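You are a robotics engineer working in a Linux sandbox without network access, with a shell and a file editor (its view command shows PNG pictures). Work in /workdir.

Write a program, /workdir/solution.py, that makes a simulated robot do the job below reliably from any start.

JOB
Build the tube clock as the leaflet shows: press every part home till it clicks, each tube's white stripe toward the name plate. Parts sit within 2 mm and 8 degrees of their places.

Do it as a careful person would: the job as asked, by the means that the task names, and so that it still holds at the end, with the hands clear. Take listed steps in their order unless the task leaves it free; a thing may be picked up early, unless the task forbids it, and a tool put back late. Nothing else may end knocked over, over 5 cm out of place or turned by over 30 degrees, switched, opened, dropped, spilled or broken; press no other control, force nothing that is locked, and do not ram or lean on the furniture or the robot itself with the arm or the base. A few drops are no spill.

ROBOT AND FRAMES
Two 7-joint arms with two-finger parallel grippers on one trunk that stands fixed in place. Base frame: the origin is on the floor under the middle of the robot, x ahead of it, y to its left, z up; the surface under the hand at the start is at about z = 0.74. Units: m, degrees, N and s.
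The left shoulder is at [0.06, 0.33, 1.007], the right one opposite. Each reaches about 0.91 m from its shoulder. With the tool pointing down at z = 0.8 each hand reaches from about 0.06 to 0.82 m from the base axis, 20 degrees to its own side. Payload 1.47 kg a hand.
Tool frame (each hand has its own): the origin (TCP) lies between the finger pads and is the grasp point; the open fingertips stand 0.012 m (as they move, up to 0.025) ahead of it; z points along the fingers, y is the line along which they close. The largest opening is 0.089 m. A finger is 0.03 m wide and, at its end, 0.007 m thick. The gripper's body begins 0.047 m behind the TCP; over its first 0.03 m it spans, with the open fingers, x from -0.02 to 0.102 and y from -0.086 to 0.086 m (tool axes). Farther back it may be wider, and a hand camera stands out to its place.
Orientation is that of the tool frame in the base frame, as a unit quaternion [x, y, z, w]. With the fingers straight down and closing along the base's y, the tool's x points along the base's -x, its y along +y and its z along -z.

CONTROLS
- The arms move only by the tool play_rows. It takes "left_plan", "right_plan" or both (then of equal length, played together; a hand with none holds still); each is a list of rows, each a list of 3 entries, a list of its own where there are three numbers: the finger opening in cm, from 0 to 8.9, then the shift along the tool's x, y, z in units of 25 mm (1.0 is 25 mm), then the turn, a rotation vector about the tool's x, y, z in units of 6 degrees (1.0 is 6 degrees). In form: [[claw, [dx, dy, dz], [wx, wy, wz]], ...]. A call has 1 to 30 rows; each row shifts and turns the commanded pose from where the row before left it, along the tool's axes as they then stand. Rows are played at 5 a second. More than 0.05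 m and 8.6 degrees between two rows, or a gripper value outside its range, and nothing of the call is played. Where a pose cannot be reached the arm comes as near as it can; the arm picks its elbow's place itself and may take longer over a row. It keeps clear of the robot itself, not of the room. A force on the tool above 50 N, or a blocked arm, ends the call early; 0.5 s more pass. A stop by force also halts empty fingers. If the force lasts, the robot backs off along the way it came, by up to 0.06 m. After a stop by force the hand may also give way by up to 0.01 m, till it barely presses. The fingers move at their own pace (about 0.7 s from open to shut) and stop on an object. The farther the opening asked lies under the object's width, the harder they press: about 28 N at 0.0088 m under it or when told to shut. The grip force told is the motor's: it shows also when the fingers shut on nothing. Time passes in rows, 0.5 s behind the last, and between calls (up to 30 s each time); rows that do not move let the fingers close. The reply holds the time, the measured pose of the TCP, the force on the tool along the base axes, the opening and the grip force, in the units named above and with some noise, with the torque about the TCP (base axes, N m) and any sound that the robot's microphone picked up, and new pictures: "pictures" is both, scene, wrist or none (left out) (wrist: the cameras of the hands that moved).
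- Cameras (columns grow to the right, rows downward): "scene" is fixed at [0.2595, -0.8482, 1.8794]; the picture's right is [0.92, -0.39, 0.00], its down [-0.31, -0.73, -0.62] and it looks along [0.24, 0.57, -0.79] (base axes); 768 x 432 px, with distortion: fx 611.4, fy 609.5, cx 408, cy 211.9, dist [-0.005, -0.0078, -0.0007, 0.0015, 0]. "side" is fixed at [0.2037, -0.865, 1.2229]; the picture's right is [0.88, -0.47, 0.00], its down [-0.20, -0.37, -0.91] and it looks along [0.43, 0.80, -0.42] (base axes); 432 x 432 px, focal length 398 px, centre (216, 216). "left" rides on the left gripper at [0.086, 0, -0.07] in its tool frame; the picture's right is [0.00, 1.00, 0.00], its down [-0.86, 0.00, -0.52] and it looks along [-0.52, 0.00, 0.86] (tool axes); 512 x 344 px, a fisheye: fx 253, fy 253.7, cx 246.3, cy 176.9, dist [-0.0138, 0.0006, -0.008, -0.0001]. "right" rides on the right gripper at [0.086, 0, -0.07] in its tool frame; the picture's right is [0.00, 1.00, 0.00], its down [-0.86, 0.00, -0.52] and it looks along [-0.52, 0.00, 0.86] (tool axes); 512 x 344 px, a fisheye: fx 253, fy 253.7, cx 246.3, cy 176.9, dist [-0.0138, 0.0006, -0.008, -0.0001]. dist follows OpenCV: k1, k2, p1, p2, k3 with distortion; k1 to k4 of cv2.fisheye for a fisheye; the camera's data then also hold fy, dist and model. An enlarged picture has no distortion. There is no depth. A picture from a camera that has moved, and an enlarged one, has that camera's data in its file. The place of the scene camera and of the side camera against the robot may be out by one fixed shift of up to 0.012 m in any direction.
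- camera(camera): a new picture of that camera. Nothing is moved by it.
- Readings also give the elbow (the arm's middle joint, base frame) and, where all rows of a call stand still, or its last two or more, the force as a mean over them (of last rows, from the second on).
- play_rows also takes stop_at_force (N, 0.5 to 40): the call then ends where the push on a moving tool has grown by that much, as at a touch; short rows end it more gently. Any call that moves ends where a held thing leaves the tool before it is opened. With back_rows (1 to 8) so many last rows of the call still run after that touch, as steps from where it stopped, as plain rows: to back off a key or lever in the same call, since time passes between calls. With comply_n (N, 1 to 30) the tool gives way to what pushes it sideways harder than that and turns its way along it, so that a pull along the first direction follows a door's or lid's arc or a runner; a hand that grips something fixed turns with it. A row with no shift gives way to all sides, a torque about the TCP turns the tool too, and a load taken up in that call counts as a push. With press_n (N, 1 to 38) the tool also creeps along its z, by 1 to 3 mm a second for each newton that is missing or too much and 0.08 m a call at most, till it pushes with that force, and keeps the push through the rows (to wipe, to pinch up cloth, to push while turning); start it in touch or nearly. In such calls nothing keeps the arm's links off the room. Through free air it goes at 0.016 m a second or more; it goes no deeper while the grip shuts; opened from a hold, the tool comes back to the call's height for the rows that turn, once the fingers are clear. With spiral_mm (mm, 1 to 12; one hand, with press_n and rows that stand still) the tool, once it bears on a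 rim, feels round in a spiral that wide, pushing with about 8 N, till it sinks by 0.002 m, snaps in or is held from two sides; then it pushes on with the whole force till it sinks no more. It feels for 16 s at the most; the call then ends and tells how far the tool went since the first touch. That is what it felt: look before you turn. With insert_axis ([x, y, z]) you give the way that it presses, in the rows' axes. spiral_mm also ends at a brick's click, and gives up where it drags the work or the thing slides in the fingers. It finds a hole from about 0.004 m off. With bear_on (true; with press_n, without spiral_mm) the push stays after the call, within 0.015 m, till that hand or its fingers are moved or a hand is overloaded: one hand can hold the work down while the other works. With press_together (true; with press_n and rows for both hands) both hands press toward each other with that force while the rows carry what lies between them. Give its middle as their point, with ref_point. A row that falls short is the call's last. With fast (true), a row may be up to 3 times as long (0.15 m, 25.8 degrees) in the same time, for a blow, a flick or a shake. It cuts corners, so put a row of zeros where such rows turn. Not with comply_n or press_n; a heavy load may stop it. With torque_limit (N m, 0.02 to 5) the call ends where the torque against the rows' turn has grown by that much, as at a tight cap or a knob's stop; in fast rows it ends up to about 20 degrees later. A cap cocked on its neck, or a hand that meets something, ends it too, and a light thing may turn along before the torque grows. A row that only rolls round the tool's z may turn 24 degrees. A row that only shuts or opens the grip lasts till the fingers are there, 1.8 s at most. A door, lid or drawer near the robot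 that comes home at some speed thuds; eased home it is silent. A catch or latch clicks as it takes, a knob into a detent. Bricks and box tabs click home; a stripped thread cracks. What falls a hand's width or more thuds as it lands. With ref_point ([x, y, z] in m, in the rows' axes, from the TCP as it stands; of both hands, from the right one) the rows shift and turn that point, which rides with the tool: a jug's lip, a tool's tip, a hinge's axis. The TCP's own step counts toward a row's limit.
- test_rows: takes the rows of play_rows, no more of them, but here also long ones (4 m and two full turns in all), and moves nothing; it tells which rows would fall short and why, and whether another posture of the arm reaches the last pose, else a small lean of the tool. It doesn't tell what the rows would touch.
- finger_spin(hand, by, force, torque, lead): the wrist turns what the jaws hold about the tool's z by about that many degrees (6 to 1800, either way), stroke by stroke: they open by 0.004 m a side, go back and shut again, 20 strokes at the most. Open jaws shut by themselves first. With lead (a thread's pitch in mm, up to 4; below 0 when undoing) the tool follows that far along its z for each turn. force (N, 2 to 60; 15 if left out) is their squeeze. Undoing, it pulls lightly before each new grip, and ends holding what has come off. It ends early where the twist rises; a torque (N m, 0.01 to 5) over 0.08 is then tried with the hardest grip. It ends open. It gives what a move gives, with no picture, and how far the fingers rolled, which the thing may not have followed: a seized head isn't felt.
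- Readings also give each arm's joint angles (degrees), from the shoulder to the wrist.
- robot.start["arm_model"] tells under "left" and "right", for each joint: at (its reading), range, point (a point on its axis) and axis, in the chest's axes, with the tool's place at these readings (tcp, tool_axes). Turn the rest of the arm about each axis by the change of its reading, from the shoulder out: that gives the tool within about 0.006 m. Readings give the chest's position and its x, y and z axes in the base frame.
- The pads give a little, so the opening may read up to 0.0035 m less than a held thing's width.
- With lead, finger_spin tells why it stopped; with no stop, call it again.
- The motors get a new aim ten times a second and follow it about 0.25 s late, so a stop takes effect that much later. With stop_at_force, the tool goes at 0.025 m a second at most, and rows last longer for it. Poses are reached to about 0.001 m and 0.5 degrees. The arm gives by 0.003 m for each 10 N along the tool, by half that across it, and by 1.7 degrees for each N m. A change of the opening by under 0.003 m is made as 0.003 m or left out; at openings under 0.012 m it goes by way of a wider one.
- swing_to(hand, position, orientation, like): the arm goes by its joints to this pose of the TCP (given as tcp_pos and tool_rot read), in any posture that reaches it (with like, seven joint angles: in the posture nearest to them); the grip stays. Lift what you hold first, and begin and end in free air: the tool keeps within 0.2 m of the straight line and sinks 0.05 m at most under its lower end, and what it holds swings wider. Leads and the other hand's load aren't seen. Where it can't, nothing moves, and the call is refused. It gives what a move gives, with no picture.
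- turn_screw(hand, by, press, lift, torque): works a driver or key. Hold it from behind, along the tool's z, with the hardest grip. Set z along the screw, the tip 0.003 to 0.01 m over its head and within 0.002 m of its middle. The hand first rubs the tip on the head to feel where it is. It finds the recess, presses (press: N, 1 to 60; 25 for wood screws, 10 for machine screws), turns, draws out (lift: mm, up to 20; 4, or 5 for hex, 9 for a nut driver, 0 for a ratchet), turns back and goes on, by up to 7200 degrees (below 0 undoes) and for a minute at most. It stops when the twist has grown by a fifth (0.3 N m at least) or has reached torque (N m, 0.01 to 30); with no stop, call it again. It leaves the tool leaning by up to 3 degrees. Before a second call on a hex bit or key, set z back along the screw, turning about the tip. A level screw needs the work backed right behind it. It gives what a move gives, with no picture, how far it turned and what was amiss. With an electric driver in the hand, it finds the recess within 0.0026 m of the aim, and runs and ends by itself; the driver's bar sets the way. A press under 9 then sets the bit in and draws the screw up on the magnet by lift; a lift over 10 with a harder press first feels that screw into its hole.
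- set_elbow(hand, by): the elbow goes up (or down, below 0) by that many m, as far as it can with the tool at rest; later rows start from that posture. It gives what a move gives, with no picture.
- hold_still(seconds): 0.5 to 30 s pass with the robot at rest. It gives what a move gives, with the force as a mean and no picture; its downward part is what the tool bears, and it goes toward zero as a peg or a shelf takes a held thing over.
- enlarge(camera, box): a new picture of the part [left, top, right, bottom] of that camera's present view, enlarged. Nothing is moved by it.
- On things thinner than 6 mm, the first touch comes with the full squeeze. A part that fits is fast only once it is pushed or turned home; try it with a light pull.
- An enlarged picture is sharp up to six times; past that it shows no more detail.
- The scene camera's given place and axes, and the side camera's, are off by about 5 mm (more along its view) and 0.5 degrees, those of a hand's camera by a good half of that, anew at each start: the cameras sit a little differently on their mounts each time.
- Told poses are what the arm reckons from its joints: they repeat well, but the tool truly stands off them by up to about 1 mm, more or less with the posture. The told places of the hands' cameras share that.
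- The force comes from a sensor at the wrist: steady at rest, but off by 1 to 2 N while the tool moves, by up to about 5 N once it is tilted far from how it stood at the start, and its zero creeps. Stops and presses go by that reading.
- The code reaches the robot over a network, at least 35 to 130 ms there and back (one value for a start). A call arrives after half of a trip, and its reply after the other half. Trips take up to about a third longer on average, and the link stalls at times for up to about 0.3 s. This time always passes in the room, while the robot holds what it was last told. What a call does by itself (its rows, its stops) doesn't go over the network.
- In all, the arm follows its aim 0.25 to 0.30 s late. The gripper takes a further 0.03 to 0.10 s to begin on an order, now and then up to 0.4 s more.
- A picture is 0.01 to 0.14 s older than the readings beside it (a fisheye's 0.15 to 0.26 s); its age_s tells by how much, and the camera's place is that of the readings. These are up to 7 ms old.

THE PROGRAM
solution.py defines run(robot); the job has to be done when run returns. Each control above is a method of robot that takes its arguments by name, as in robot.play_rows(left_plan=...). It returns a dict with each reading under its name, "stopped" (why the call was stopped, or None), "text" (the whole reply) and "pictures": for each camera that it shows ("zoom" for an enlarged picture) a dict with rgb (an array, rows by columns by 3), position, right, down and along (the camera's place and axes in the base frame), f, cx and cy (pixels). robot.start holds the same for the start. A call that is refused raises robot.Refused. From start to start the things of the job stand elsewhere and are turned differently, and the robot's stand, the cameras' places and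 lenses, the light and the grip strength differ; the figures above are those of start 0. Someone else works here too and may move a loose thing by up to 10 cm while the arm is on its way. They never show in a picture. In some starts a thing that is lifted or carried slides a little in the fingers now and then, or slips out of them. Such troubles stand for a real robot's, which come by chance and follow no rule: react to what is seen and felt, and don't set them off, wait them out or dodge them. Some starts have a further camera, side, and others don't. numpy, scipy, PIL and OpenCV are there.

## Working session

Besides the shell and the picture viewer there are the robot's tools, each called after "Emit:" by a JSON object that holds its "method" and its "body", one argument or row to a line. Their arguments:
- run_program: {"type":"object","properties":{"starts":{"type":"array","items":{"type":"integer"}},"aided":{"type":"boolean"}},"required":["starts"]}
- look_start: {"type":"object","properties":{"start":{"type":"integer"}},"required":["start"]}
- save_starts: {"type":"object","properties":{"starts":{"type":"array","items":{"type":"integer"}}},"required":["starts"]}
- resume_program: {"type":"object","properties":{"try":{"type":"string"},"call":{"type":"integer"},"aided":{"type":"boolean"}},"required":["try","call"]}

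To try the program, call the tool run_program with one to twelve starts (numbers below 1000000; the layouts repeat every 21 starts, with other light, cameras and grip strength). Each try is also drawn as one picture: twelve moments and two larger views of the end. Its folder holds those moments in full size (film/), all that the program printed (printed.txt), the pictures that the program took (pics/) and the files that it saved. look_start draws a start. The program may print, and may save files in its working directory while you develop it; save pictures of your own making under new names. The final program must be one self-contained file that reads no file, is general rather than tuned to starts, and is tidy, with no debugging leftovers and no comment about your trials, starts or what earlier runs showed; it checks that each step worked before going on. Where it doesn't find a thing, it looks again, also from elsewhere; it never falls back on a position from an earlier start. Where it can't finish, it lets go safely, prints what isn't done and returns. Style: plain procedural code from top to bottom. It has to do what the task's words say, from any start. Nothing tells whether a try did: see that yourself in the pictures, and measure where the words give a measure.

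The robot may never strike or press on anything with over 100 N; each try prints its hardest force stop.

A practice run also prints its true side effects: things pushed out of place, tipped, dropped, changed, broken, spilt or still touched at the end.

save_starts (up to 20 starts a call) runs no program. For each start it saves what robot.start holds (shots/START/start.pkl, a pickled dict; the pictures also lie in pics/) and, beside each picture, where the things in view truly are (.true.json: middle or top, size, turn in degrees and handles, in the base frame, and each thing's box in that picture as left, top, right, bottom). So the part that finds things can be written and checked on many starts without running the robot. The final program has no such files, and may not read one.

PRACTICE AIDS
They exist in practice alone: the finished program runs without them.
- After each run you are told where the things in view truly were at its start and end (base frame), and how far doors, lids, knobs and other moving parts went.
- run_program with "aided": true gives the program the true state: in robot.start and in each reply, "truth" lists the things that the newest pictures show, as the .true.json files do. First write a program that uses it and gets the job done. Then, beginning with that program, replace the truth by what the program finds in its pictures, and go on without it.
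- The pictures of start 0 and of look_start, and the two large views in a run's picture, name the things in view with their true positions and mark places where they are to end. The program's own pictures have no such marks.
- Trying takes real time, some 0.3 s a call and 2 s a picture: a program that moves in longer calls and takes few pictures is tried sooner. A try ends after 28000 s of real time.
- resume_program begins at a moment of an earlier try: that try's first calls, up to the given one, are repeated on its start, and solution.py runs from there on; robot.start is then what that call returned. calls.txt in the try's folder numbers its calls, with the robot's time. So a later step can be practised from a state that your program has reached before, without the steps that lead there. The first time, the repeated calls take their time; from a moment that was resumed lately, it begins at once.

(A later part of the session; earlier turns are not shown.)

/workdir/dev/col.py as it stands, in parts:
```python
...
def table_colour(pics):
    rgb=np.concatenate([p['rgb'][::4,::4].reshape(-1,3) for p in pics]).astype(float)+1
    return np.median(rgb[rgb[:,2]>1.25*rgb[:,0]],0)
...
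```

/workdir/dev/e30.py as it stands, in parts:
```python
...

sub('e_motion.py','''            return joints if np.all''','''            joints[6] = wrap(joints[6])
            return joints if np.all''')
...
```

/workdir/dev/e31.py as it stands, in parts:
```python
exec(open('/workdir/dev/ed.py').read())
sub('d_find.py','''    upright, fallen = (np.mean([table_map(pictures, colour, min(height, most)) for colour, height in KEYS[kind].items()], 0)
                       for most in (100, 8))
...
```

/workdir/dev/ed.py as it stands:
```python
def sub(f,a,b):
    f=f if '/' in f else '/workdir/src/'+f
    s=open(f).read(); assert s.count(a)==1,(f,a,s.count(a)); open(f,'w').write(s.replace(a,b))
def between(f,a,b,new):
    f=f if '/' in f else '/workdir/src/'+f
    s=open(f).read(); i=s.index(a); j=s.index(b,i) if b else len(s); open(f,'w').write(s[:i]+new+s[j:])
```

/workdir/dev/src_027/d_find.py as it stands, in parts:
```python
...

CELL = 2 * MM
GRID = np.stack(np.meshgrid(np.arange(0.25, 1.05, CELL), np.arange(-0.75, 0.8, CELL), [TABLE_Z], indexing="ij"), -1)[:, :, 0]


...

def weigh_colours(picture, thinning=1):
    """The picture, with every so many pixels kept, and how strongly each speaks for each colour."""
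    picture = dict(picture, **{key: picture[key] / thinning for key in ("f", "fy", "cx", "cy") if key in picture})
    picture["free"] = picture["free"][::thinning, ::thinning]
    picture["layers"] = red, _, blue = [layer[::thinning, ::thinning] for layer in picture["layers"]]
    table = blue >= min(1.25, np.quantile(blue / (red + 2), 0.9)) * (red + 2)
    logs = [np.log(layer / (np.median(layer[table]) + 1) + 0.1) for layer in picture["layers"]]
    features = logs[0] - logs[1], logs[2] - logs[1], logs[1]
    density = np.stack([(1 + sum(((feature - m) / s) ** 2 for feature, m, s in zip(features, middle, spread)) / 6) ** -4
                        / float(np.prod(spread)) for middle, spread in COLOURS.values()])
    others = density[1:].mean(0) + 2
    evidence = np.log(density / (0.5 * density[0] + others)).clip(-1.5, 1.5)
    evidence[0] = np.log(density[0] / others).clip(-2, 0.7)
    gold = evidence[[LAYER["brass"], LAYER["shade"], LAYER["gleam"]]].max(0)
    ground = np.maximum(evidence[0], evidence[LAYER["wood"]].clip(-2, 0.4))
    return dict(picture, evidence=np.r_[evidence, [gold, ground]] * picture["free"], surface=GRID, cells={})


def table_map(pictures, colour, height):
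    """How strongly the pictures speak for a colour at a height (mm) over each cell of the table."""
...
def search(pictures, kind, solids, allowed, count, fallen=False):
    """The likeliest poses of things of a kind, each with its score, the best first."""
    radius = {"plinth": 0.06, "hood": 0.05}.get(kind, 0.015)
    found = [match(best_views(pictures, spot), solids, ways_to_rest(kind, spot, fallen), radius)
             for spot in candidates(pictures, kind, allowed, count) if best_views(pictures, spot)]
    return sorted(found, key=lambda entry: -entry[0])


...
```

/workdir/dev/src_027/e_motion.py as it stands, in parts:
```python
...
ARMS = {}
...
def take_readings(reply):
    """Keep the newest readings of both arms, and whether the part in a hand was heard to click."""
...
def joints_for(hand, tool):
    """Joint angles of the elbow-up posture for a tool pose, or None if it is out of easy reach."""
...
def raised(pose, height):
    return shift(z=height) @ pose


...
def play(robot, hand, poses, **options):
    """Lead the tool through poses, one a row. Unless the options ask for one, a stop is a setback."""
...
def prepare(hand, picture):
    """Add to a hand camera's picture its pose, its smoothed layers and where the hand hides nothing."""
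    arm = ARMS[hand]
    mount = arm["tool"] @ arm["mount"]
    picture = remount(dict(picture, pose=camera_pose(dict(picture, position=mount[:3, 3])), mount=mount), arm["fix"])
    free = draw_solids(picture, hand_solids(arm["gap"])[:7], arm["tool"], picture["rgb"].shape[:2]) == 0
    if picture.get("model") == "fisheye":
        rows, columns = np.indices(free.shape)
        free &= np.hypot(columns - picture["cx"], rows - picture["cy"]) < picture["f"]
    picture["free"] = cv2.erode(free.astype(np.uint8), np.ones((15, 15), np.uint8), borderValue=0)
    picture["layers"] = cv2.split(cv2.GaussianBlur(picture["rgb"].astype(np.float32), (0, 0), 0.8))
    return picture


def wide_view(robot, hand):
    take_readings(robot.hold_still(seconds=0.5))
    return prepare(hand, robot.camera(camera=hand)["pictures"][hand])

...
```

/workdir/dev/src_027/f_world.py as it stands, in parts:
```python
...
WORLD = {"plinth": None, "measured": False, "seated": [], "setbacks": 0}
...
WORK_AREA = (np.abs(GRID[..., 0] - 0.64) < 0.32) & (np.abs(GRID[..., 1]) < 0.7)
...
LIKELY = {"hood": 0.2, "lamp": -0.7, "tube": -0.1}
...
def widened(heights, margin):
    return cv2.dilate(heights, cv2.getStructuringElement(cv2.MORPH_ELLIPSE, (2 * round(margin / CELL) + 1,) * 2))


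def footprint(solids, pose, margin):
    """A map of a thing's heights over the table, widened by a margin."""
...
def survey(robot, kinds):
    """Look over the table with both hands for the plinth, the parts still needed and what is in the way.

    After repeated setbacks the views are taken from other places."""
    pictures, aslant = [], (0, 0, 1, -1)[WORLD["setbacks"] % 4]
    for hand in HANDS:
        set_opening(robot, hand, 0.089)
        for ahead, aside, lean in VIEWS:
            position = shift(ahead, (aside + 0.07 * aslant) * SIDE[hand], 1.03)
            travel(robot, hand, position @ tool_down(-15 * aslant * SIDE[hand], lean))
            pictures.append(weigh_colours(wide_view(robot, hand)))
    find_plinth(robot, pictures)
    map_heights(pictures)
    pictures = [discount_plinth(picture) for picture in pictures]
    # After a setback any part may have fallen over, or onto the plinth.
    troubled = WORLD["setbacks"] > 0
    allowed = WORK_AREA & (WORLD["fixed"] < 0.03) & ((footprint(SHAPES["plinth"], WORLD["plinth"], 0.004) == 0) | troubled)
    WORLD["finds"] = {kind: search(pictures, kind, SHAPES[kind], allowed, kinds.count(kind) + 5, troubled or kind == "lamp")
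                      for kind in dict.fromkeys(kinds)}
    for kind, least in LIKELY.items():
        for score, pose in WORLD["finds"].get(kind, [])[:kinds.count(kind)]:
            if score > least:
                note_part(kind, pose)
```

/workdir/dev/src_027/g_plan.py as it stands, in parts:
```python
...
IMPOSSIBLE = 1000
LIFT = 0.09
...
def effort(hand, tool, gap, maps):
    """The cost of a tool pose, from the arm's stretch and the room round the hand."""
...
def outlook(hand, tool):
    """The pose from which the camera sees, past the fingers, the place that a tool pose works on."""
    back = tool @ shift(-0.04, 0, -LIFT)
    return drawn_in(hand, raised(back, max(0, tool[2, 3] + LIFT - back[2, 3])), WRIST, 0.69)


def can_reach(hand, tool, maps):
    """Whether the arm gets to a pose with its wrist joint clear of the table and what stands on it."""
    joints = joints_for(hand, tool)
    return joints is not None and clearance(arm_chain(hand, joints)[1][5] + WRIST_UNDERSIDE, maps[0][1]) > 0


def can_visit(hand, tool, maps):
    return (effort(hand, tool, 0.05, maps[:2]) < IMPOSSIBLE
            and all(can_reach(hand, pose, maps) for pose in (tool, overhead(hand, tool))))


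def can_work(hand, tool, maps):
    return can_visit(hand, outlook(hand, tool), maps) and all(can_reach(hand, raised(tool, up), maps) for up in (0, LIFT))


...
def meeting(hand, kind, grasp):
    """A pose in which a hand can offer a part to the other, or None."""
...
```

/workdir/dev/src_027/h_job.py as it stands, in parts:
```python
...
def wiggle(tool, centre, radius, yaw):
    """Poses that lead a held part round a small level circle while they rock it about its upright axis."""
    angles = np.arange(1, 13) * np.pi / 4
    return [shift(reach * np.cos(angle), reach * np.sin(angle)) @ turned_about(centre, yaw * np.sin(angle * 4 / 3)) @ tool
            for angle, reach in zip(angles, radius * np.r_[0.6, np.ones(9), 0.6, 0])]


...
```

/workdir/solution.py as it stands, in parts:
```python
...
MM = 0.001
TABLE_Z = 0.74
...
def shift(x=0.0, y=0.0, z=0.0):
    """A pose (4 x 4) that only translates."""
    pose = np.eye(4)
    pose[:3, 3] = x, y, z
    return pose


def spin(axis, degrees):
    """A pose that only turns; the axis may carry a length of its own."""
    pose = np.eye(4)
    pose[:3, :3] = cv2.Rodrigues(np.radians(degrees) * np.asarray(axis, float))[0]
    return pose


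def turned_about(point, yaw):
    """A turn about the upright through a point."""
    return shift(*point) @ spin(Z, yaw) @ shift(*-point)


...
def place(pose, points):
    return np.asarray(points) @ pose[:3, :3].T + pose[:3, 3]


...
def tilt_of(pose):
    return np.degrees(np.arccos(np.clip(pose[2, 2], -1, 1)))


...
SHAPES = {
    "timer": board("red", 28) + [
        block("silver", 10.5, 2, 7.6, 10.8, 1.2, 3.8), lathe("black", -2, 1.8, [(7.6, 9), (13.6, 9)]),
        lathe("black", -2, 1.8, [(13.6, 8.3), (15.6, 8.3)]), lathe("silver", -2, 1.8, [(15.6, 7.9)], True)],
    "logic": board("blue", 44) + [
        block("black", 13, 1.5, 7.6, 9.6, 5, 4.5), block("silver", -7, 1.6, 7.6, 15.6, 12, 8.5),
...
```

```bash
cd /workdir; cat > dev/e32.py <<'E'
exec(open('/workdir/dev/ed.py').read())
sub('d_find.py','''def weigh_colours(picture, thinning=1):
''','''def table_colour(layers):
    """The colour of a picture's bluish part, which is the table wherever that is in view."""
    red, _, blue = layers
    bluish = blue >= min(1.25, np.quantile(blue / (red + 2), 0.9)) * (red + 2)
    return np.array([np.median(layer[bluish]) + 1 for layer in layers])


def weigh_colours(picture, thinning=1):
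''')
between('d_find.py','''    picture["layers"] = red, _, blue = [layer''','''    features = logs''','''    picture["layers"] = [layer[::thinning, ::thinning] for layer in picture["layers"]]
    logs = [np.log(layer / float(level) + 0.1) for layer, level in zip(picture["layers"], picture["table"])]
''')
sub('e_motion.py','''    """Add to a hand camera's picture its pose, its smoothed layers and where the hand hides nothing."""
    arm = ARMS[hand]
''','''    """Add to a hand camera's picture its pose, smoothed layers, the table's colour and where the hand hides nothing."""
    arm, wide = ARMS[hand], picture.get("model") == "fisheye"
''')
sub('e_motion.py','''    if picture.get("model") == "fisheye":
        rows''','''    if wide:
        rows''')
sub('e_motion.py','''(0, 0), 0.8))
    return picture
''','''(0, 0), 0.8))
    # A close-up may show no table at all; then the colour that this camera saw last still holds.
    colour = table_colour(picture["layers"])
    if wide or np.ptp(np.log(colour / arm["table"])) < 0.15:
        arm["table"] = colour
    return dict(picture, table=arm["table"])
''')
E
python3 dev/e32.py; awk 'length>120{print FILENAME":"FNR": "$0}' src/*.py
```

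```text
src/c_vision.py:130:     slopes = [np.dstack(np.gradient(cv2.GaussianBlur(np.sqrt(layer), (0, 0), 1))) @ [1j, 1] for layer in picture["layers"]]
src/d_find.py:30: GRID = np.stack(np.meshgrid(np.arange(0.25, 1.05, CELL), np.arange(-0.75, 0.8, CELL), [TABLE_Z], indexing="ij"), -1)[:, :, 0]
src/d_find.py:96:     """For each shift of the pose, how well the thing's colours and the bare table or wood round it match the pictures."""
src/d_find.py:203:     return np.average(angles[near], weights=np.clip(2 * (light[near] - light[near].min()) / np.ptp(light[near]) - 0.7, 0, 0.6))
src/e_motion.py:135:     return play(robot, hand, [shift(*way * k / count) @ start @ spin(turn, k / count) for k in range(1, count + 1)], **options)
src/e_motion.py:162:         reply = take_readings(robot.swing_to(hand=hand, position=over[:3, 3].tolist(), like=joints_for(hand, over).tolist(),
src/f_world.py:56:     wood = cv2.morphologyEx((table_map(pictures, "wood", 15) > 0).astype(np.uint8), cv2.MORPH_OPEN, np.ones((4, 4), np.uint8))
src/f_world.py:87:     fix = shift(*np.mean([(plinth - pose)[:3, 3] @ picture["mount"][:3, :3] for pose, picture in zip(seen, pictures)], 0))
src/f_world.py:129:     allowed = WORK_AREA & (WORLD["fixed"] < 0.03) & ((footprint(SHAPES["plinth"], WORLD["plinth"], 0.004) == 0) | troubled)
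src/f_world.py:130:     WORLD["finds"] = {kind: search(pictures, kind, SHAPES[kind], allowed, kinds.count(kind) + 5, troubled or kind == "lamp")
src/g_plan.py:61:     clear = ((floor < corners[..., 2]) & (corners[..., 2] < ceiling) & (place(pose, corners)[..., 2] > ground + 1.5 * MM)).all(1)
src/g_plan.py:117:     return [(cost, widened(heights, margin) + TABLE_Z) for cost, margin in ((IMPOSSIBLE, 0), (25, 0.002), (10, 0.006), (4, 0.016))]
src/g_plan.py:153:     return can_visit(hand, outlook(hand, tool), maps) and all(can_reach(hand, raised(tool, up), maps) for up in (0, LIFT))
src/g_plan.py:200:             totals = np.array([taking + extra + effort(placer, at @ letting_go, width + 0.006, maps) for extra, at in places])
src/g_plan.py:201:             if totals.min() >= least or not can_work(hand, pose @ grasp, maps) or passing and meeting(hand, kind, grasp) is None:
src/g_plan.py:206:                     move = {"hand": hand, "kind": kind, "grasp": grasp, "width": width, "aim": aim, "target": places[k][1] @ turn}
src/g_plan.py:226:     """The next move for a part: to its seat if it is ready and that can be done, else to a better place on the table."""
src/g_plan.py:231:     aims = {"seat": seats, "upright": handy if tilt_of(pose) < 140 else [], "hand over": anywhere if tilt_of(pose) > 45 else []}
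src/h_job.py:33:     """Try the ways in which a part may rest near a spot against close-ups. Gives the best one's score and exact pose."""
src/h_job.py:230:     return [shift(reach * np.cos(angle), reach * np.sin(angle)) @ turned_about(centre, yaw * np.sin(angle * 4 / 3)) @ tool
```

```bash
cd /workdir; cat > dev/e33.py <<'E'
exec(open('/workdir/dev/ed.py').read())
sub('c_vision.py','''    slopes = [np.dstack(np.gradient(cv2.GaussianBlur(np.sqrt(layer), (0, 0), 1))) @ [1j, 1] for layer in picture["layers"]]
''','''    smooth = [cv2.GaussianBlur(np.sqrt(layer), (0, 0), 1) for layer in picture["layers"]]
    slopes = [np.dstack(np.gradient(layer)) @ [1j, 1] for layer in smooth]
''')
sub('d_find.py','''CELL = 2 * MM
GRID = np.stack(np.meshgrid(np.arange(0.25, 1.05, CELL), np.arange(-0.75, 0.8, CELL), [TABLE_Z], indexing="ij"), -1)[:, :, 0]
''','''# Maps of the table have a value for each of these points.
CELL = 2 * MM
GRID = np.dstack(np.meshgrid(np.arange(0.25, 1.05, CELL), np.arange(-0.75, 0.8, CELL), [TABLE_Z], indexing="ij"))
''')
sub('d_find.py','''how well the thing's colours and the bare table or wood round it match the pictures.''','''how well the thing's colours and the bare ground round it match the pictures.''')
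sub('d_find.py','''    return np.average(angles[near], weights=np.clip(2 * (light[near] - light[near].min()) / np.ptp(light[near]) - 0.7, 0, 0.6))
''','''    whiteness = (light[near] - light[near].min()) / np.ptp(light[near])
    return np.average(angles[near], weights=np.clip(whiteness - 0.35, 0, 0.3))
''')
sub('e_motion.py','''    return play(robot, hand, [shift(*way * k / count) @ start @ spin(turn, k / count) for k in range(1, count + 1)], **options)
''','''    poses = [shift(*way * k / count) @ start @ spin(turn, k / count) for k in range(1, count + 1)]
    return play(robot, hand, poses, **options)
''')
sub('e_motion.py','''        reply = take_readings(robot.swing_to(hand=hand, position=over[:3, 3].tolist(), like=joints_for(hand, over).tolist(),
                                             orientation=Rotation.from_matrix(over[:3, :3]).as_quat().tolist()))
''','''        reply = take_readings(robot.swing_to(
            hand=hand, position=over[:3, 3].tolist(), orientation=Rotation.from_matrix(over[:3, :3]).as_quat().tolist(),
            like=joints_for(hand, over).tolist()))
''')
sub('f_world.py','''    wood = cv2.morphologyEx((table_map(pictures, "wood", 15) > 0).astype(np.uint8), cv2.MORPH_OPEN, np.ones((4, 4), np.uint8))
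''','''    wood = (table_map(pictures, "wood", 15) > 0).astype(np.uint8)
    wood = cv2.morphologyEx(wood, cv2.MORPH_OPEN, np.ones((4, 4), np.uint8))
''')
sub('f_world.py','''    fix = shift(*np.mean([(plinth - pose)[:3, 3] @ picture["mount"][:3, :3] for pose, picture in zip(seen, pictures)], 0))
''','''    offsets = [(plinth - pose)[:3, 3] @ picture["mount"][:3, :3] for pose, picture in zip(seen, pictures)]
    fix = shift(*np.mean(offsets, 0))
''')
between('f_world.py','''    troubled = WORLD["setbacks"] > 0
''','''    for kind, least in LIKELY''','''    troubled, off_plinth = WORLD["setbacks"] > 0, footprint(SHAPES["plinth"], WORLD["plinth"], 0.004) == 0
    allowed = WORK_AREA & (WORLD["fixed"] < 0.03) & (off_plinth | troubled)
    WORLD["finds"] = {
        kind: search(pictures, kind, SHAPES[kind], allowed, kinds.count(kind) + 5, troubled or kind == "lamp")
        for kind in dict.fromkeys(kinds)}
''')
sub('g_plan.py','''    clear = ((floor < corners[..., 2]) & (corners[..., 2] < ceiling) & (place(pose, corners)[..., 2] > ground + 1.5 * MM)).all(1)
''','''    levels, heights = corners[..., 2], place(pose, corners)[..., 2]
    clear = ((floor < levels) & (levels < ceiling) & (heights > ground + 1.5 * MM)).all(1)
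''')
sub('g_plan.py','''    return [(cost, widened(heights, margin) + TABLE_Z) for cost, margin in ((IMPOSSIBLE, 0), (25, 0.002), (10, 0.006), (4, 0.016))]
''','''    return [(cost, widened(heights, margin) + TABLE_Z)
            for cost, margin in ((IMPOSSIBLE, 0), (25, 0.002), (10, 0.006), (4, 0.016))]
''')
sub('g_plan.py','''    return can_visit(hand, outlook(hand, tool), maps) and all(can_reach(hand, raised(tool, up), maps) for up in (0, LIFT))
''','''    return (can_visit(hand, outlook(hand, tool), maps)
            and all(can_reach(hand, raised(tool, up), maps) for up in (0, LIFT)))
''')
sub('g_plan.py','''            totals = np.array([taking + extra + effort(placer, at @ letting_go, width + 0.006, maps) for extra, at in places])
            if totals.min() >= least or not can_work(hand, pose @ grasp, maps) or passing and meeting(hand, kind, grasp) is None:
                continue
''','''            totals = np.array([taking + extra + effort(placer, at @ letting_go, width + 0.006, maps)
                               for extra, at in places])
            if totals.min() >= least or not can_work(hand, pose @ grasp, maps):
                continue
            if passing and meeting(hand, kind, grasp) is None:
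                continue
''')
sub('g_plan.py','''"aim": aim, "target": places[k][1] @ turn}''','''"aim": aim,
                            "target": places[k][1] @ turn}''')
sub('g_plan.py','''to its seat if it is ready and that can be done, else to a better place on the table.''','''to its seat if it is ready and that can be done, else to a better place.''')
sub('g_plan.py','''"upright": handy if tilt_of(pose) < 140 else [], "hand over"''','''"upright": handy if tilt_of(pose) < 140 else [],
            "hand over"''')
sub('h_job.py','''Try the ways in which a part may rest near a spot against close-ups. Gives the best one's score and exact pose.''','''Try the ways in which a part may rest near a spot against close-ups. Gives the best score and exact pose.''')
sub('h_job.py','''    angles = np.arange(1, 13) * np.pi / 4
    return [shift(reach * np.cos(angle), reach * np.sin(angle)) @ turned_about(centre, yaw * np.sin(angle * 4 / 3)) @ tool
            for angle, reach in zip(angles, radius * np.r_[0.6, np.ones(9), 0.6, 0])]
''','''    angles, reaches = np.arange(1, 13) * np.pi / 4, radius * np.r_[0.6, np.ones(9), 0.6, 0]
    ways = zip(reaches * np.cos(angles), reaches * np.sin(angles), yaw * np.sin(angles * 4 / 3))
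    return [shift(x, y) @ turned_about(centre, turn) @ tool for x, y, turn in ways]
''')
E
python3 dev/e33.py; awk 'length>120{print FILENAME":"FNR": "$0}' src/*.py; dev/build.sh; python3 - <<'E'
import numpy as np
exec(open('/workdir/solution.py').read())
G=np.stack(np.meshgrid(np.arange(0.25, 1.05, CELL), np.arange(-0.75, 0.8, CELL), [TABLE_Z], indexing="ij"), -1)[:, :, 0]
print(G.shape,GRID.shape,np.array_equal(G,GRID),GRID.flags.c_contiguous)
E
dev/build.sh log judge
```

```text
1496 solution.py
(400, 775, 3) (400, 775, 3) True True
1615 solution.py
```

Emit:
{"method": "run_program", "body": {
  "starts": [14,16,17,19,42,44,46,47,50,52,53,24],
  "aided": true
}}

```text
start 14: the program ran to its end; ended at 1248 s after 775 calls; force stops 0; side effects: none; picture: runs/028_start14/film.png
truly, at the start (base frame, m): clock plinth middle [0.458, -0.03, 0.76], turned 177.0 degrees; logic module middle [0.566, 0.361, 0.748], turned 164.0 degrees; timer module middle [0.804, 0.257, 0.748], turned -97.0 degrees; power module middle [0.531, 0.118, 0.75], turned -168.0 degrees; buzzer module middle [0.571, 0.275, 0.749], turned 174.0 degrees; smoked hood middle [0.553, -0.253, 0.753], turned -92.0 degrees; brass knob middle [0.644, 0.034, 0.748], turned 5.0 degrees; brass knob middle [0.465, -0.347, 0.748], turned 131.0 degrees; dot lamp middle [0.621, 0.388, 0.762], turned -50.0 degrees; dot lamp middle [0.775, -0.099, 0.762], turned -135.0 degrees; glow tube middle [0.67, 0.367, 0.771], turned 31.0 degrees; glow tube middle [0.741, 0.166, 0.771], turned 148.0 degrees; glow tube middle [0.618, 0.076, 0.771], turned -80.0 degrees; glow tube middle [0.727, -0.411, 0.771], turned -19.0 degrees; glow tube middle [0.553, -0.409, 0.771], turned 98.0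 degrees; glow tube middle [0.385, -0.192, 0.771], turned -13.0 degrees
truly, at the end (base frame, m): clock plinth middle [0.457, -0.03, 0.76], turned 176.0 degrees; logic module middle [0.51, -0.059, 0.772], turned 176.0 degrees; timer module middle [0.466, -0.056, 0.772], turned 176.0 degrees; power module middle [0.426, -0.054, 0.773], turned 176.0 degrees; buzzer module middle [0.39, -0.052, 0.772], turned 177.0 degrees; smoked hood middle [0.456, -0.056, 0.777], turned 176.0 degrees; brass knob middle [0.348, -0.049, 0.777], turned 48.0 degrees; brass knob middle [0.564, -0.063, 0.777], turned 8.0 degrees; dot lamp middle [0.416, 0.0, 0.786], turned 120.0 degrees; dot lamp middle [0.502, -0.006, 0.786], turned -45.0 degrees; glow tube middle [0.444, -0.002, 0.795], turned 176.0 degrees; glow tube middle [0.56, -0.009, 0.795], turned 176.0 degrees; glow tube middle [0.388, 0.002, 0.795], turned 176.0 degrees; glow tube middle [0.474, -0.004, 0.795], turned 176.0 degrees; glow tube middle [0.53, -0.008, 0.795], turned 176.0 degrees; glow tube middle [0.358, 0.003, 0.795], turned 176.0 degrees
Setback: the logic has slid too far in the fingers to be pressed
Setback: no tube is where it was seen
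The clock is built.

start 16: the program ran to its end; ended at 1036 s after 682 calls; force stops 0; side effects: none; picture: runs/028_start16/film.png
truly, at the start (base frame, m): clock plinth middle [0.476, -0.107, 0.76], turned 74.0 degrees; logic module middle [0.788, 0.249, 0.748], turned -28.0 degrees; timer module middle [0.424, 0.225, 0.748], turned -88.0 degrees; power module middle [0.645, 0.027, 0.75], turned 158.0 degrees; buzzer module middle [0.398, 0.097, 0.749], turned -10.0 degrees; smoked hood middle [0.578, -0.381, 0.753], turned -91.0 degrees; brass knob middle [0.647, -0.048, 0.748], turned -143.0 degrees; brass knob middle [0.395, -0.28, 0.748], turned 177.0 degrees; dot lamp middle [0.558, 0.059, 0.762], turned 9.0 degrees; dot lamp middle [0.499, -0.469, 0.762], turned -165.0 degrees; glow tube middle [0.592, 0.317, 0.771], turned -115.0 degrees; glow tube middle [0.617, -0.099, 0.771], turned -143.0 degrees; glow tube middle [0.736, -0.135, 0.771], turned -119.0 degrees; glow tube middle [0.775, -0.412, 0.771], turned 56.0 degrees; glow tube middle [0.634, -0.572, 0.771], turned 19.0 degrees; glow tube middle [0.831, -0.318, 0.771], turned 142.0 degrees
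truly, at the end (base frame, m): clock plinth middle [0.474, -0.107, 0.76], turned 74.0 degrees; logic module middle [0.434, -0.151, 0.772], turned 74.0 degrees; timer module middle [0.446, -0.109, 0.772], turned 74.0 degrees; power module middle [0.457, -0.071, 0.773], turned 74.0 degrees; buzzer module middle [0.467, -0.036, 0.772], turned 74.0 degrees; smoked hood middle [0.449, -0.1, 0.777], turned -106.0 degrees; brass knob middle [0.479, 0.004, 0.777], turned 72.0 degrees; brass knob middle [0.418, -0.203, 0.777], turned -98.0 degrees; dot lamp middle [0.487, -0.156, 0.786], turned -11.0 degrees; dot lamp middle [0.512, -0.073, 0.786], turned 53.0 degrees; glow tube middle [0.528, -0.018, 0.795], turned 73.0 degrees; glow tube middle [0.52, -0.046, 0.795], turned 74.0 degrees; glow tube middle [0.504, -0.1, 0.795], turned 73.0 degrees; glow tube middle [0.471, -0.212, 0.795], turned 70.0 degrees; glow tube middle [0.48, -0.183, 0.795], turned 73.0 degrees; glow tube middle [0.495, -0.129, 0.795], turned 73.0 degrees
The clock is built.

start 17: the program ran to its end; ended at 1152 s after 726 calls; force stops 0; side effects: none; picture: runs/028_start17/film.png
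truly, at the start (base frame, m): clock plinth middle [0.589, -0.08, 0.76], turned -90.0 degrees; logic module middle [0.435, 0.318, 0.748], turned 125.0 degrees; timer module middle [0.864, 0.172, 0.748], turned 39.0 degrees; power module middle [0.549, 0.16, 0.75], turned -176.0 degrees; buzzer module middle [0.517, 0.099, 0.749], turned 23.0 degrees; smoked hood middle [0.47, -0.411, 0.753], turned 13.0 degrees; brass knob middle [0.432, -0.179, 0.748], turned 14.0 degrees; brass knob middle [0.694, -0.206, 0.748], turned -146.0 degrees; dot lamp middle [0.763, 0.184, 0.762], turned -61.0 degrees; dot lamp middle [0.778, -0.008, 0.762], turned -178.0 degrees; glow tube middle [0.688, 0.056, 0.771], turned 12.0 degrees; glow tube middle [0.663, 0.325, 0.771], turned 12.0 degrees; glow tube middle [0.566, 0.358, 0.771], turned -136.0 degrees; glow tube middle [0.6, -0.402, 0.771], turned -120.0 degrees; glow tube middle [0.48, -0.106, 0.771], turned -8.0 degrees; glow tube middle [0.5, -0.196, 0.771], turned 107.0 degrees
truly, at the end (base frame, m): clock plinth middle [0.588, -0.081, 0.76], turned -90.0 degrees; logic module middle [0.614, -0.027, 0.772], turned -90.0 degrees; timer module middle [0.614, -0.071, 0.772], turned -91.0 degrees; power module middle [0.614, -0.111, 0.773], turned -91.0 degrees; buzzer module middle [0.614, -0.147, 0.772], turned -90.0 degrees; smoked hood middle [0.614, -0.081, 0.777], turned 90.0 degrees; brass knob middle [0.614, 0.027, 0.777], turned 105.0 degrees; brass knob middle [0.614, -0.189, 0.777], turned -78.0 degrees; dot lamp middle [0.561, -0.038, 0.786], turned 135.0 degrees; dot lamp middle [0.561, -0.124, 0.786], turned -105.0 degrees; glow tube middle [0.561, -0.066, 0.795], turned -90.0 degrees; glow tube middle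 [0.561, 0.02, 0.795], turned -90.0 degrees; glow tube middle [0.561, -0.152, 0.795], turned -90.0 degrees; glow tube middle [0.561, -0.01, 0.795], turned -90.0 degrees; glow tube middle [0.561, -0.096, 0.795], turned -90.0 degrees; glow tube middle [0.561, -0.182, 0.795], turned -90.0 degrees
Setback: the fingers did not get the timer
Setback: no tube is where it was seen
The clock is built.

start 19: the program ran to its end; ended at 1143 s after 713 calls; force stops 0; side effects: none; picture: runs/028_start19/film.png
truly, at the start (base frame, m): clock plinth middle [0.562, -0.102, 0.76], turned 85.0 degrees; logic module middle [0.769, 0.232, 0.748], turned -67.0 degrees; timer module middle [0.447, 0.231, 0.748], turned -155.0 degrees; power module middle [0.444, 0.09, 0.75], turned -110.0 degrees; buzzer module middle [0.603, 0.209, 0.749], turned -129.0 degrees; smoked hood middle [0.743, -0.224, 0.753], turned -86.0 degrees; brass knob middle [0.424, -0.229, 0.748], turned 145.0 degrees; brass knob middle [0.788, -0.345, 0.748], turned 128.0 degrees; dot lamp middle [0.743, 0.055, 0.762], turned 101.0 degrees; dot lamp middle [0.512, -0.321, 0.762], turned -40.0 degrees; glow tube middle [0.606, 0.259, 0.771], turned -120.0 degrees; glow tube middle [0.662, -0.147, 0.771], turned 75.0 degrees; glow tube middle [0.705, 0.033, 0.771], turned 127.0 degrees; glow tube middle [0.493, -0.484, 0.771], turned -100.0 degrees; glow tube middle [0.493, -0.272, 0.771], turned -112.0 degrees; glow tube middle [0.901, -0.343, 0.771], turned 30.0 degrees
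truly, at the end (base frame, m): clock plinth middle [0.56, -0.102, 0.76], turned 86.0 degrees; logic module middle [0.53, -0.154, 0.772], turned 85.0 degrees; timer module middle [0.534, -0.11, 0.772], turned 86.0 degrees; power module middle [0.537, -0.07, 0.773], turned 86.0 degrees; buzzer module middle [0.54, -0.034, 0.772], turned 86.0 degrees; smoked hood middle [0.535, -0.1, 0.777], turned 86.0 degrees; brass knob middle [0.526, -0.208, 0.777], turned -103.0 degrees; brass knob middle [0.543, 0.007, 0.777], turned -166.0 degrees; dot lamp middle [0.584, -0.147, 0.786], turned 62.0 degrees; dot lamp middle [0.591, -0.061, 0.786], turned 49.0 degrees; glow tube middle [0.595, -0.004, 0.795], turned 84.0 degrees; glow tube middle [0.582, -0.175, 0.795], turned 86.0 degrees; glow tube middle [0.58, -0.205, 0.795], turned 86.0 degrees; glow tube middle [0.593, -0.033, 0.795], turned 87.0 degrees; glow tube middle [0.589, -0.089, 0.795], turned 85.0 degrees; glow tube middle [0.586, -0.119, 0.795], turned 85.0 degrees
Setback: no tube is where it was seen
The clock is built.

start 42: the program ran to its end; ended at 1030 s after 628 calls; force stops 0; side effects: none; picture: runs/028_start42/film.png
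truly, at the start (base frame, m): clock plinth middle [0.509, -0.105, 0.76], turned 171.0 degrees; logic module middle [0.586, 0.33, 0.748], turned 147.0 degrees; timer module middle [0.495, 0.333, 0.748], turned -121.0 degrees; power module middle [0.576, 0.217, 0.75], turned 42.0 degrees; buzzer module middle [0.646, 0.057, 0.749], turned -125.0 degrees; smoked hood middle [0.537, -0.404, 0.753], turned 123.0 degrees; brass knob middle [0.805, 0.216, 0.748], turned 93.0 degrees; brass knob middle [0.577, 0.026, 0.748], turned -66.0 degrees; dot lamp middle [0.751, 0.018, 0.762], turned 46.0 degrees; dot lamp middle [0.695, -0.495, 0.762], turned 112.0 degrees; glow tube middle [0.747, 0.193, 0.771], turned 167.0 degrees; glow tube middle [0.6, 0.157, 0.771], turned 21.0 degrees; glow tube middle [0.724, -0.157, 0.771], turned 3.0 degrees; glow tube middle [0.777, -0.327, 0.771], turned -5.0 degrees; glow tube middle [0.748, -0.27, 0.771], turned -137.0 degrees; glow tube middle [0.602, -0.228, 0.771], turned 122.0 degrees
truly, at the end (base frame, m): clock plinth middle [0.506, -0.106, 0.76], turned 172.0 degrees; logic module middle [0.556, -0.14, 0.772], turned 172.0 degrees; timer module middle [0.513, -0.134, 0.772], turned 173.0 degrees; power module middle [0.473, -0.128, 0.773], turned 172.0 degrees; buzzer module middle [0.437, -0.123, 0.772], turned 172.0 degrees; smoked hood middle [0.503, -0.132, 0.777], turned 172.0 degrees; brass knob middle [0.396, -0.117, 0.777], turned -83.0 degrees; brass knob middle [0.61, -0.147, 0.777], turned 76.0 degrees; dot lamp middle [0.553, -0.086, 0.786], turned 109.0 degrees; dot lamp middle [0.467, -0.074, 0.786], turned -56.0 degrees; glow tube middle [0.61, -0.093, 0.795], turned 173.0 degrees; glow tube middle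 [0.495, -0.078, 0.795], turned 172.0 degrees; glow tube middle [0.58, -0.089, 0.795], turned 172.0 degrees; glow tube middle [0.44, -0.07, 0.795], turned 169.0 degrees; glow tube middle [0.41, -0.066, 0.795], turned 172.0 degrees; glow tube middle [0.525, -0.082, 0.795], turned 173.0 degrees
Setback: no knob is where it was seen
The clock is built.

start 44: the program ran to its end; ended at 1574 s after 1019 calls; force stops 0; side effects: none; picture: runs/028_start44/film.png
truly, at the start (base frame, m): clock plinth middle [0.589, 0.02, 0.76], turned -90.0 degrees; logic module middle [0.74, 0.01, 0.748], turned -53.0 degrees; timer module middle [0.698, 0.17, 0.748], turned -158.0 degrees; power module middle [0.791, 0.119, 0.75], turned -92.0 degrees; buzzer module middle [0.748, 0.231, 0.749], turned -156.0 degrees; smoked hood middle [0.485, -0.424, 0.753], turned -164.0 degrees; brass knob middle [0.617, 0.222, 0.748], turned 59.0 degrees; brass knob middle [0.747, 0.159, 0.748], turned 86.0 degrees; dot lamp middle [0.453, 0.217, 0.762], turned -75.0 degrees; dot lamp middle [0.698, -0.081, 0.762], turned 13.0 degrees; glow tube middle [0.635, 0.43, 0.771], turned 142.0 degrees; glow tube middle [0.715, 0.097, 0.771], turned -167.0 degrees; glow tube middle [0.473, -0.015, 0.771], turned -140.0 degrees; glow tube middle [0.76, -0.263, 0.771], turned -102.0 degrees; glow tube middle [0.741, -0.142, 0.771], turned -52.0 degrees; glow tube middle [0.579, -0.18, 0.771], turned 101.0 degrees
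truly, at the end (base frame, m): clock plinth middle [0.588, 0.02, 0.76], turned -90.0 degrees; logic module middle [0.614, 0.074, 0.772], turned -90.0 degrees; timer module middle [0.614, 0.03, 0.772], turned -89.0 degrees; power module middle [0.614, -0.01, 0.773], turned -90.0 degrees; buzzer module middle [0.614, -0.046, 0.772], turned -90.0 degrees; smoked hood middle [0.614, 0.02, 0.777], turned 90.0 degrees; brass knob middle [0.614, 0.128, 0.777], turned -35.0 degrees; brass knob middle [0.614, -0.088, 0.777], turned -27.0 degrees; dot lamp middle [0.561, 0.063, 0.786], turned -157.0 degrees; dot lamp middle [0.561, -0.023, 0.786], turned -62.0 degrees; glow tube middle [0.561, 0.091, 0.795], turned -90.0 degrees; glow tube middle [0.561, 0.121, 0.795], turned -90.0 degrees; glow tube middle [0.561, -0.081, 0.795], turned -90.0 degrees; glow tube middle [0.561, -0.051, 0.795], turned -90.0 degrees; glow tube middle [0.561, 0.005, 0.795], turned -93.0 degrees; glow tube middle [0.561, 0.035, 0.795], turned -90.0 degrees
Setback: the hood slipped
Setback: the hood did not click in
Setback: the right arm was held up: it fell short
Setback: the hood did not click in
The clock is built.

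start 46: the program ran to its end; ended at 1076 s after 697 calls; force stops 0; side effects: none; picture: runs/028_start46/film.png
truly, at the start (base frame, m): clock plinth middle [0.586, -0.039, 0.76], turned -88.0 degrees; logic module middle [0.792, 0.238, 0.748], turned -89.0 degrees; timer module middle [0.579, 0.181, 0.748], turned -141.0 degrees; power module middle [0.688, -0.025, 0.75], turned 130.0 degrees; buzzer module middle [0.438, 0.154, 0.749], turned -39.0 degrees; smoked hood middle [0.555, -0.412, 0.753], turned -97.0 degrees; brass knob middle [0.716, -0.146, 0.748], turned -140.0 degrees; brass knob middle [0.443, 0.045, 0.748], turned -39.0 degrees; dot lamp middle [0.716, 0.054, 0.762], turned -85.0 degrees; dot lamp middle [0.674, -0.092, 0.762], turned 72.0 degrees; glow tube middle [0.506, 0.309, 0.771], turned 10.0 degrees; glow tube middle [0.454, 0.343, 0.771], turned 65.0 degrees; glow tube middle [0.615, 0.25, 0.771], turned -151.0 degrees; glow tube middle [0.739, 0.012, 0.771], turned 32.0 degrees; glow tube middle [0.516, -0.213, 0.771], turned -110.0 degrees; glow tube middle [0.447, -0.101, 0.771], turned 106.0 degrees
truly, at the end (base frame, m): clock plinth middle [0.585, -0.04, 0.76], turned -88.0 degrees; logic module middle [0.609, 0.015, 0.772], turned -87.0 degrees; timer module middle [0.611, -0.029, 0.772], turned -87.0 degrees; power module middle [0.613, -0.068, 0.773], turned -88.0 degrees; buzzer module middle [0.614, -0.104, 0.772], turned -88.0 degrees; smoked hood middle [0.611, -0.039, 0.777], turned 92.0 degrees; brass knob middle [0.616, -0.146, 0.777], turned 176.0 degrees; brass knob middle [0.607, 0.069, 0.777], turned -46.0 degrees; dot lamp middle [0.557, 0.002, 0.786], turned -168.0 degrees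; dot lamp middle [0.56, -0.084, 0.786], turned -123.0 degrees; glow tube middle [0.561, -0.112, 0.795], turned -88.0 degrees; glow tube middle [0.556, 0.03, 0.795], turned -88.0 degrees; glow tube middle [0.562, -0.142, 0.795], turned -88.0 degrees; glow tube middle [0.559, -0.056, 0.795], turned -88.0 degrees; glow tube middle [0.558, -0.026, 0.795], turned -88.0 degrees; glow tube middle [0.554, 0.06, 0.795], turned -88.0 degrees
The clock is built.

start 47: the program did not end by itself; ended at 75 s after 58 calls; force stops 0; side effects: none; picture: runs/028_start47/film.png
truly, at the start (base frame, m): clock plinth middle [0.496, 0.044, 0.76], turned -170.0 degrees; logic module middle [0.547, 0.269, 0.748], turned -43.0 degrees; timer module middle [0.531, 0.355, 0.748], turned 49.0 degrees; power module middle [0.593, 0.198, 0.75], turned -80.0 degrees; buzzer module middle [0.768, 0.322, 0.749], turned 102.0 degrees; smoked hood middle [0.483, -0.315, 0.753], turned -120.0 degrees; brass knob middle [0.764, 0.188, 0.748], turned -55.0 degrees; brass knob middle [0.666, 0.162, 0.748], turned -160.0 degrees; dot lamp middle [0.668, 0.062, 0.762], turned -58.0 degrees; dot lamp middle [0.796, -0.338, 0.762], turned 123.0 degrees; glow tube middle [0.723, 0.068, 0.771], turned 124.0 degrees; glow tube middle [0.425, 0.222, 0.771], turned -137.0 degrees; glow tube middle [0.764, 0.271, 0.771], turned 21.0 degrees; glow tube middle [0.392, -0.126, 0.771], turned 142.0 degrees; glow tube middle [0.737, -0.175, 0.771], turned -168.0 degrees; glow tube middle [0.625, -0.121, 0.771], turned -111.0 degrees
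truly, at the end (base frame, m): clock plinth middle [0.496, 0.044, 0.76], turned -170.0 degrees; logic module middle [0.547, 0.269, 0.748], turned -43.0 degrees; timer module middle [0.531, 0.355, 0.748], turned 49.0 degrees; power module middle [0.593, 0.198, 0.75], turned -80.0 degrees; buzzer module middle [0.768, 0.322, 0.749], turned 102.0 degrees; smoked hood middle [0.483, -0.315, 0.753], turned -120.0 degrees; brass knob middle [0.764, 0.188, 0.748], turned -55.0 degrees; brass knob middle [0.666, 0.162, 0.748], turned -160.0 degrees; dot lamp middle [0.668, 0.062, 0.762], turned -58.0 degrees; dot lamp middle [0.796, -0.338, 0.762], turned 123.0 degrees; glow tube middle [0.723, 0.068, 0.771], turned 124.0 degrees; glow tube middle [0.425, 0.222, 0.771], turned -137.0 degrees; glow tube middle [0.764, 0.271, 0.771], turned 21.0 degrees; glow tube middle [0.392, -0.126, 0.771], turned 142.0 degrees; glow tube middle [0.737, -0.175, 0.771], turned -168.0 degrees; glow tube middle [0.625, -0.121, 0.771], turned -111.0 degrees

start 50: the program ran to its end; ended at 1685 s after 1010 calls; force stops 0; side effects: none; picture: runs/028_start50/film.png
truly, at the start (base frame, m): clock plinth middle [0.624, 0.019, 0.76], turned -90.0 degrees; logic module middle [0.742, 0.296, 0.748], turned 32.0 degrees; timer module middle [0.661, 0.523, 0.748], turned -53.0 degrees; power module middle [0.443, 0.027, 0.75], turned 141.0 degrees; buzzer module middle [0.525, 0.372, 0.749], turned -140.0 degrees; smoked hood middle [0.534, -0.379, 0.753], turned -146.0 degrees; brass knob middle [0.537, 0.217, 0.748], turned 169.0 degrees; brass knob middle [0.722, 0.137, 0.748], turned -81.0 degrees; dot lamp middle [0.702, 0.179, 0.762], turned 28.0 degrees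; dot lamp middle [0.427, -0.226, 0.762], turned -144.0 degrees; glow tube middle [0.747, -0.072, 0.771], turned 115.0 degrees; glow tube middle [0.595, 0.213, 0.771], turned -150.0 degrees; glow tube middle [0.744, 0.418, 0.771], turned -78.0 degrees; glow tube middle [0.844, -0.254, 0.771], turned 124.0 degrees; glow tube middle [0.503, -0.102, 0.771], turned 101.0 degrees; glow tube middle [0.621, -0.17, 0.771], turned 3.0 degrees
truly, at the end (base frame, m): clock plinth middle [0.623, 0.018, 0.76], turned -90.0 degrees; logic module middle [0.649, 0.072, 0.772], turned -90.0 degrees; timer module middle [0.649, 0.028, 0.772], turned -90.0 degrees; power module middle [0.649, -0.012, 0.773], turned -90.0 degrees; buzzer module middle [0.649, -0.048, 0.772], turned -89.0 degrees; smoked hood middle [0.649, 0.018, 0.777], turned -90.0 degrees; brass knob middle [0.649, 0.126, 0.777], turned -101.0 degrees; brass knob middle [0.65, -0.09, 0.777], turned -85.0 degrees; dot lamp middle [0.596, 0.061, 0.786], turned -62.0 degrees; dot lamp middle [0.596, -0.025, 0.786], turned 121.0 degrees; glow tube middle [0.596, 0.033, 0.795], turned -90.0 degrees; glow tube middle [0.596, 0.119, 0.795], turned -90.0 degrees; glow tube middle [0.596, 0.003, 0.795], turned -91.0 degrees; glow tube middle [0.596, 0.089, 0.795], turned -90.0 degrees; glow tube middle [0.597, -0.083, 0.795], turned -90.0 degrees; glow tube middle [0.596, -0.053, 0.795], turned -90.0 degrees
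Setback: the hood did not click in
Setback: the hood did not click in
The clock is built.

start 52: the program ran to its end; ended at 1094 s after 690 calls; force stops 0; side effects: none; picture: runs/028_start52/film.png
truly, at the start (base frame, m): clock plinth middle [0.47, -0.061, 0.76], turned -170.0 degrees; logic module middle [0.598, 0.084, 0.748], turned 1.0 degrees; timer module middle [0.738, 0.11, 0.748], turned -50.0 degrees; power module middle [0.451, 0.123, 0.75], turned -110.0 degrees; buzzer module middle [0.614, 0.382, 0.749], turned -139.0 degrees; smoked hood middle [0.438, -0.35, 0.753], turned -84.0 degrees; brass knob middle [0.842, 0.152, 0.748], turned 149.0 degrees; brass knob middle [0.579, -0.182, 0.748], turned -44.0 degrees; dot lamp middle [0.744, 0.181, 0.762], turned 60.0 degrees; dot lamp middle [0.515, -0.308, 0.762], turned 38.0 degrees; glow tube middle [0.691, 0.028, 0.771], turned 15.0 degrees; glow tube middle [0.49, 0.327, 0.771], turned -40.0 degrees; glow tube middle [0.618, 0.151, 0.771], turned 76.0 degrees; glow tube middle [0.653, -0.071, 0.771], turned 87.0 degrees; glow tube middle [0.588, -0.396, 0.771], turned -126.0 degrees; glow tube middle [0.52, -0.269, 0.771], turned 26.0 degrees
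truly, at the end (base frame, m): clock plinth middle [0.468, -0.061, 0.76], turned -171.0 degrees; logic module middle [0.526, -0.078, 0.772], turned -171.0 degrees; timer module middle [0.482, -0.085, 0.772], turned -171.0 degrees; power module middle [0.443, -0.092, 0.773], turned -171.0 degrees; buzzer module middle [0.407, -0.097, 0.772], turned -170.0 degrees; smoked hood middle [0.472, -0.087, 0.777], turned -171.0 degrees; brass knob middle [0.579, -0.07, 0.777], turned -95.0 degrees; brass knob middle [0.366, -0.104, 0.777], turned -136.0 degrees; dot lamp middle [0.506, -0.028, 0.786], turned 172.0 degrees; dot lamp middle [0.422, -0.041, 0.786], turned -129.0 degrees; glow tube middle [0.449, -0.037, 0.795], turned -172.0 degrees; glow tube middle [0.364, -0.05, 0.795], turned -171.0 degrees; glow tube middle [0.394, -0.046, 0.795], turned -171.0 degrees; glow tube middle [0.564, -0.019, 0.795], turned -171.0 degrees; glow tube middle [0.534, -0.023, 0.795], turned -171.0 degrees; glow tube middle [0.479, -0.032, 0.795], turned -171.0 degrees
Setback: the knob slipped
The clock is built.

start 53: the program ran to its end; ended at 1302 s after 846 calls; force stops 0; side effects: none; picture: runs/028_start53/film.png
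truly, at the start (base frame, m): clock plinth middle [0.529, -0.078, 0.76], turned 54.0 degrees; logic module middle [0.445, 0.406, 0.748], turned -79.0 degrees; timer module middle [0.524, 0.187, 0.748], turned 138.0 degrees; power module middle [0.573, 0.332, 0.75], turned -44.0 degrees; buzzer module middle [0.747, 0.182, 0.749], turned -27.0 degrees; smoked hood middle [0.447, -0.372, 0.753], turned 12.0 degrees; brass knob middle [0.584, 0.132, 0.748], turned -121.0 degrees; brass knob middle [0.742, -0.017, 0.748], turned 11.0 degrees; dot lamp middle [0.756, 0.062, 0.762], turned 106.0 degrees; dot lamp middle [0.612, -0.313, 0.762], turned 76.0 degrees; glow tube middle [0.423, 0.222, 0.771], turned -131.0 degrees; glow tube middle [0.722, 0.275, 0.771], turned 177.0 degrees; glow tube middle [0.469, 0.145, 0.771], turned 103.0 degrees; glow tube middle [0.713, -0.153, 0.771], turned -14.0 degrees; glow tube middle [0.548, -0.269, 0.771], turned 57.0 degrees; glow tube middle [0.732, -0.221, 0.771], turned 167.0 degrees
truly, at the end (base frame, m): clock plinth middle [0.527, -0.078, 0.76], turned 54.0 degrees; logic module middle [0.474, -0.107, 0.772], turned 54.0 degrees; timer module middle [0.5, -0.071, 0.772], turned 55.0 degrees; power module middle [0.524, -0.039, 0.773], turned 54.0 degrees; buzzer module middle [0.545, -0.01, 0.772], turned 55.0 degrees; smoked hood middle [0.506, -0.063, 0.777], turned 54.0 degrees; brass knob middle [0.443, -0.151, 0.777], turned 64.0 degrees; brass knob middle [0.569, 0.024, 0.777], turned 21.0 degrees; dot lamp middle [0.574, -0.059, 0.786], turned 63.0 degrees; dot lamp middle [0.524, -0.129, 0.786], turned 130.0 degrees; glow tube middle [0.558, -0.082, 0.795], turned 54.0 degrees; glow tube middle [0.54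, -0.106, 0.795], turned 57.0 degrees; glow tube middle [0.507, -0.152, 0.795], turned 54.0 degrees; glow tube middle [0.49, -0.176, 0.795], turned 54.0 degrees; glow tube middle [0.608, -0.012, 0.795], turned 56.0 degrees; glow tube middle [0.591, -0.037, 0.795], turned 54.0 degrees
Setback: the fingers did not get the logic
Setback: the plinth is not where it was
The clock is built.

start 24: the program ran to its end; ended at 959 s after 640 calls; force stops 0; side effects: none; picture: runs/028_start24/film.png
truly, at the start (base frame, m): clock plinth middle [0.464, 0.061, 0.76], turned -125.0 degrees; logic module middle [0.623, 0.422, 0.748], turned 106.0 degrees; timer module middle [0.474, 0.383, 0.748], turned 118.0 degrees; power module middle [0.443, 0.269, 0.75], turned -169.0 degrees; buzzer module middle [0.488, 0.329, 0.749], turned -84.0 degrees; smoked hood middle [0.505, -0.244, 0.753], turned 151.0 degrees; brass knob middle [0.801, 0.314, 0.748], turned -5.0 degrees; brass knob middle [0.663, -0.11, 0.748], turned 58.0 degrees; dot lamp middle [0.722, -0.016, 0.762], turned 143.0 degrees; dot lamp middle [0.6, -0.338, 0.762], turned -160.0 degrees; glow tube middle [0.673, 0.144, 0.771], turned -161.0 degrees; glow tube middle [0.735, 0.295, 0.771], turned -27.0 degrees; glow tube middle [0.59, 0.287, 0.771], turned -48.0 degrees; glow tube middle [0.65, 0.03, 0.771], turned 125.0 degrees; glow tube middle [0.656, -0.025, 0.771], turned 108.0 degrees; glow tube middle [0.77, -0.254, 0.771], turned 24.0 degrees
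truly, at the end (base frame, m): clock plinth middle [0.463, 0.062, 0.76], turned -125.0 degrees; logic module middle [0.515, 0.091, 0.772], turned -125.0 degrees; timer module middle [0.49, 0.055, 0.772], turned -125.0 degrees; power module middle [0.467, 0.022, 0.773], turned -125.0 degrees; buzzer module middle [0.447, -0.007, 0.772], turned -125.0 degrees; smoked hood middle [0.484, 0.047, 0.777], turned 55.0 degrees; brass knob middle [0.546, 0.135, 0.777], turned 46.0 degrees; brass knob middle [0.423, -0.042, 0.777], turned 16.0 degrees; dot lamp middle [0.465, 0.112, 0.786], turned -120.0 degrees; dot lamp middle [0.416, 0.042, 0.786], turned -8.0 degrees; glow tube middle [0.481, 0.135, 0.795], turned -125.0 degrees; glow tube middle [0.432, 0.065, 0.795], turned -125.0 degrees; glow tube middle [0.383, -0.006, 0.795], turned -124.0 degrees; glow tube middle [0.449, 0.089, 0.795], turned -125.0 degrees; glow tube middle [0.498, 0.16, 0.795], turned -124.0 degrees; glow tube middle [0.4, 0.019, 0.795], turned -125.0 degrees
Setback: the knob slipped
The clock is built.
```

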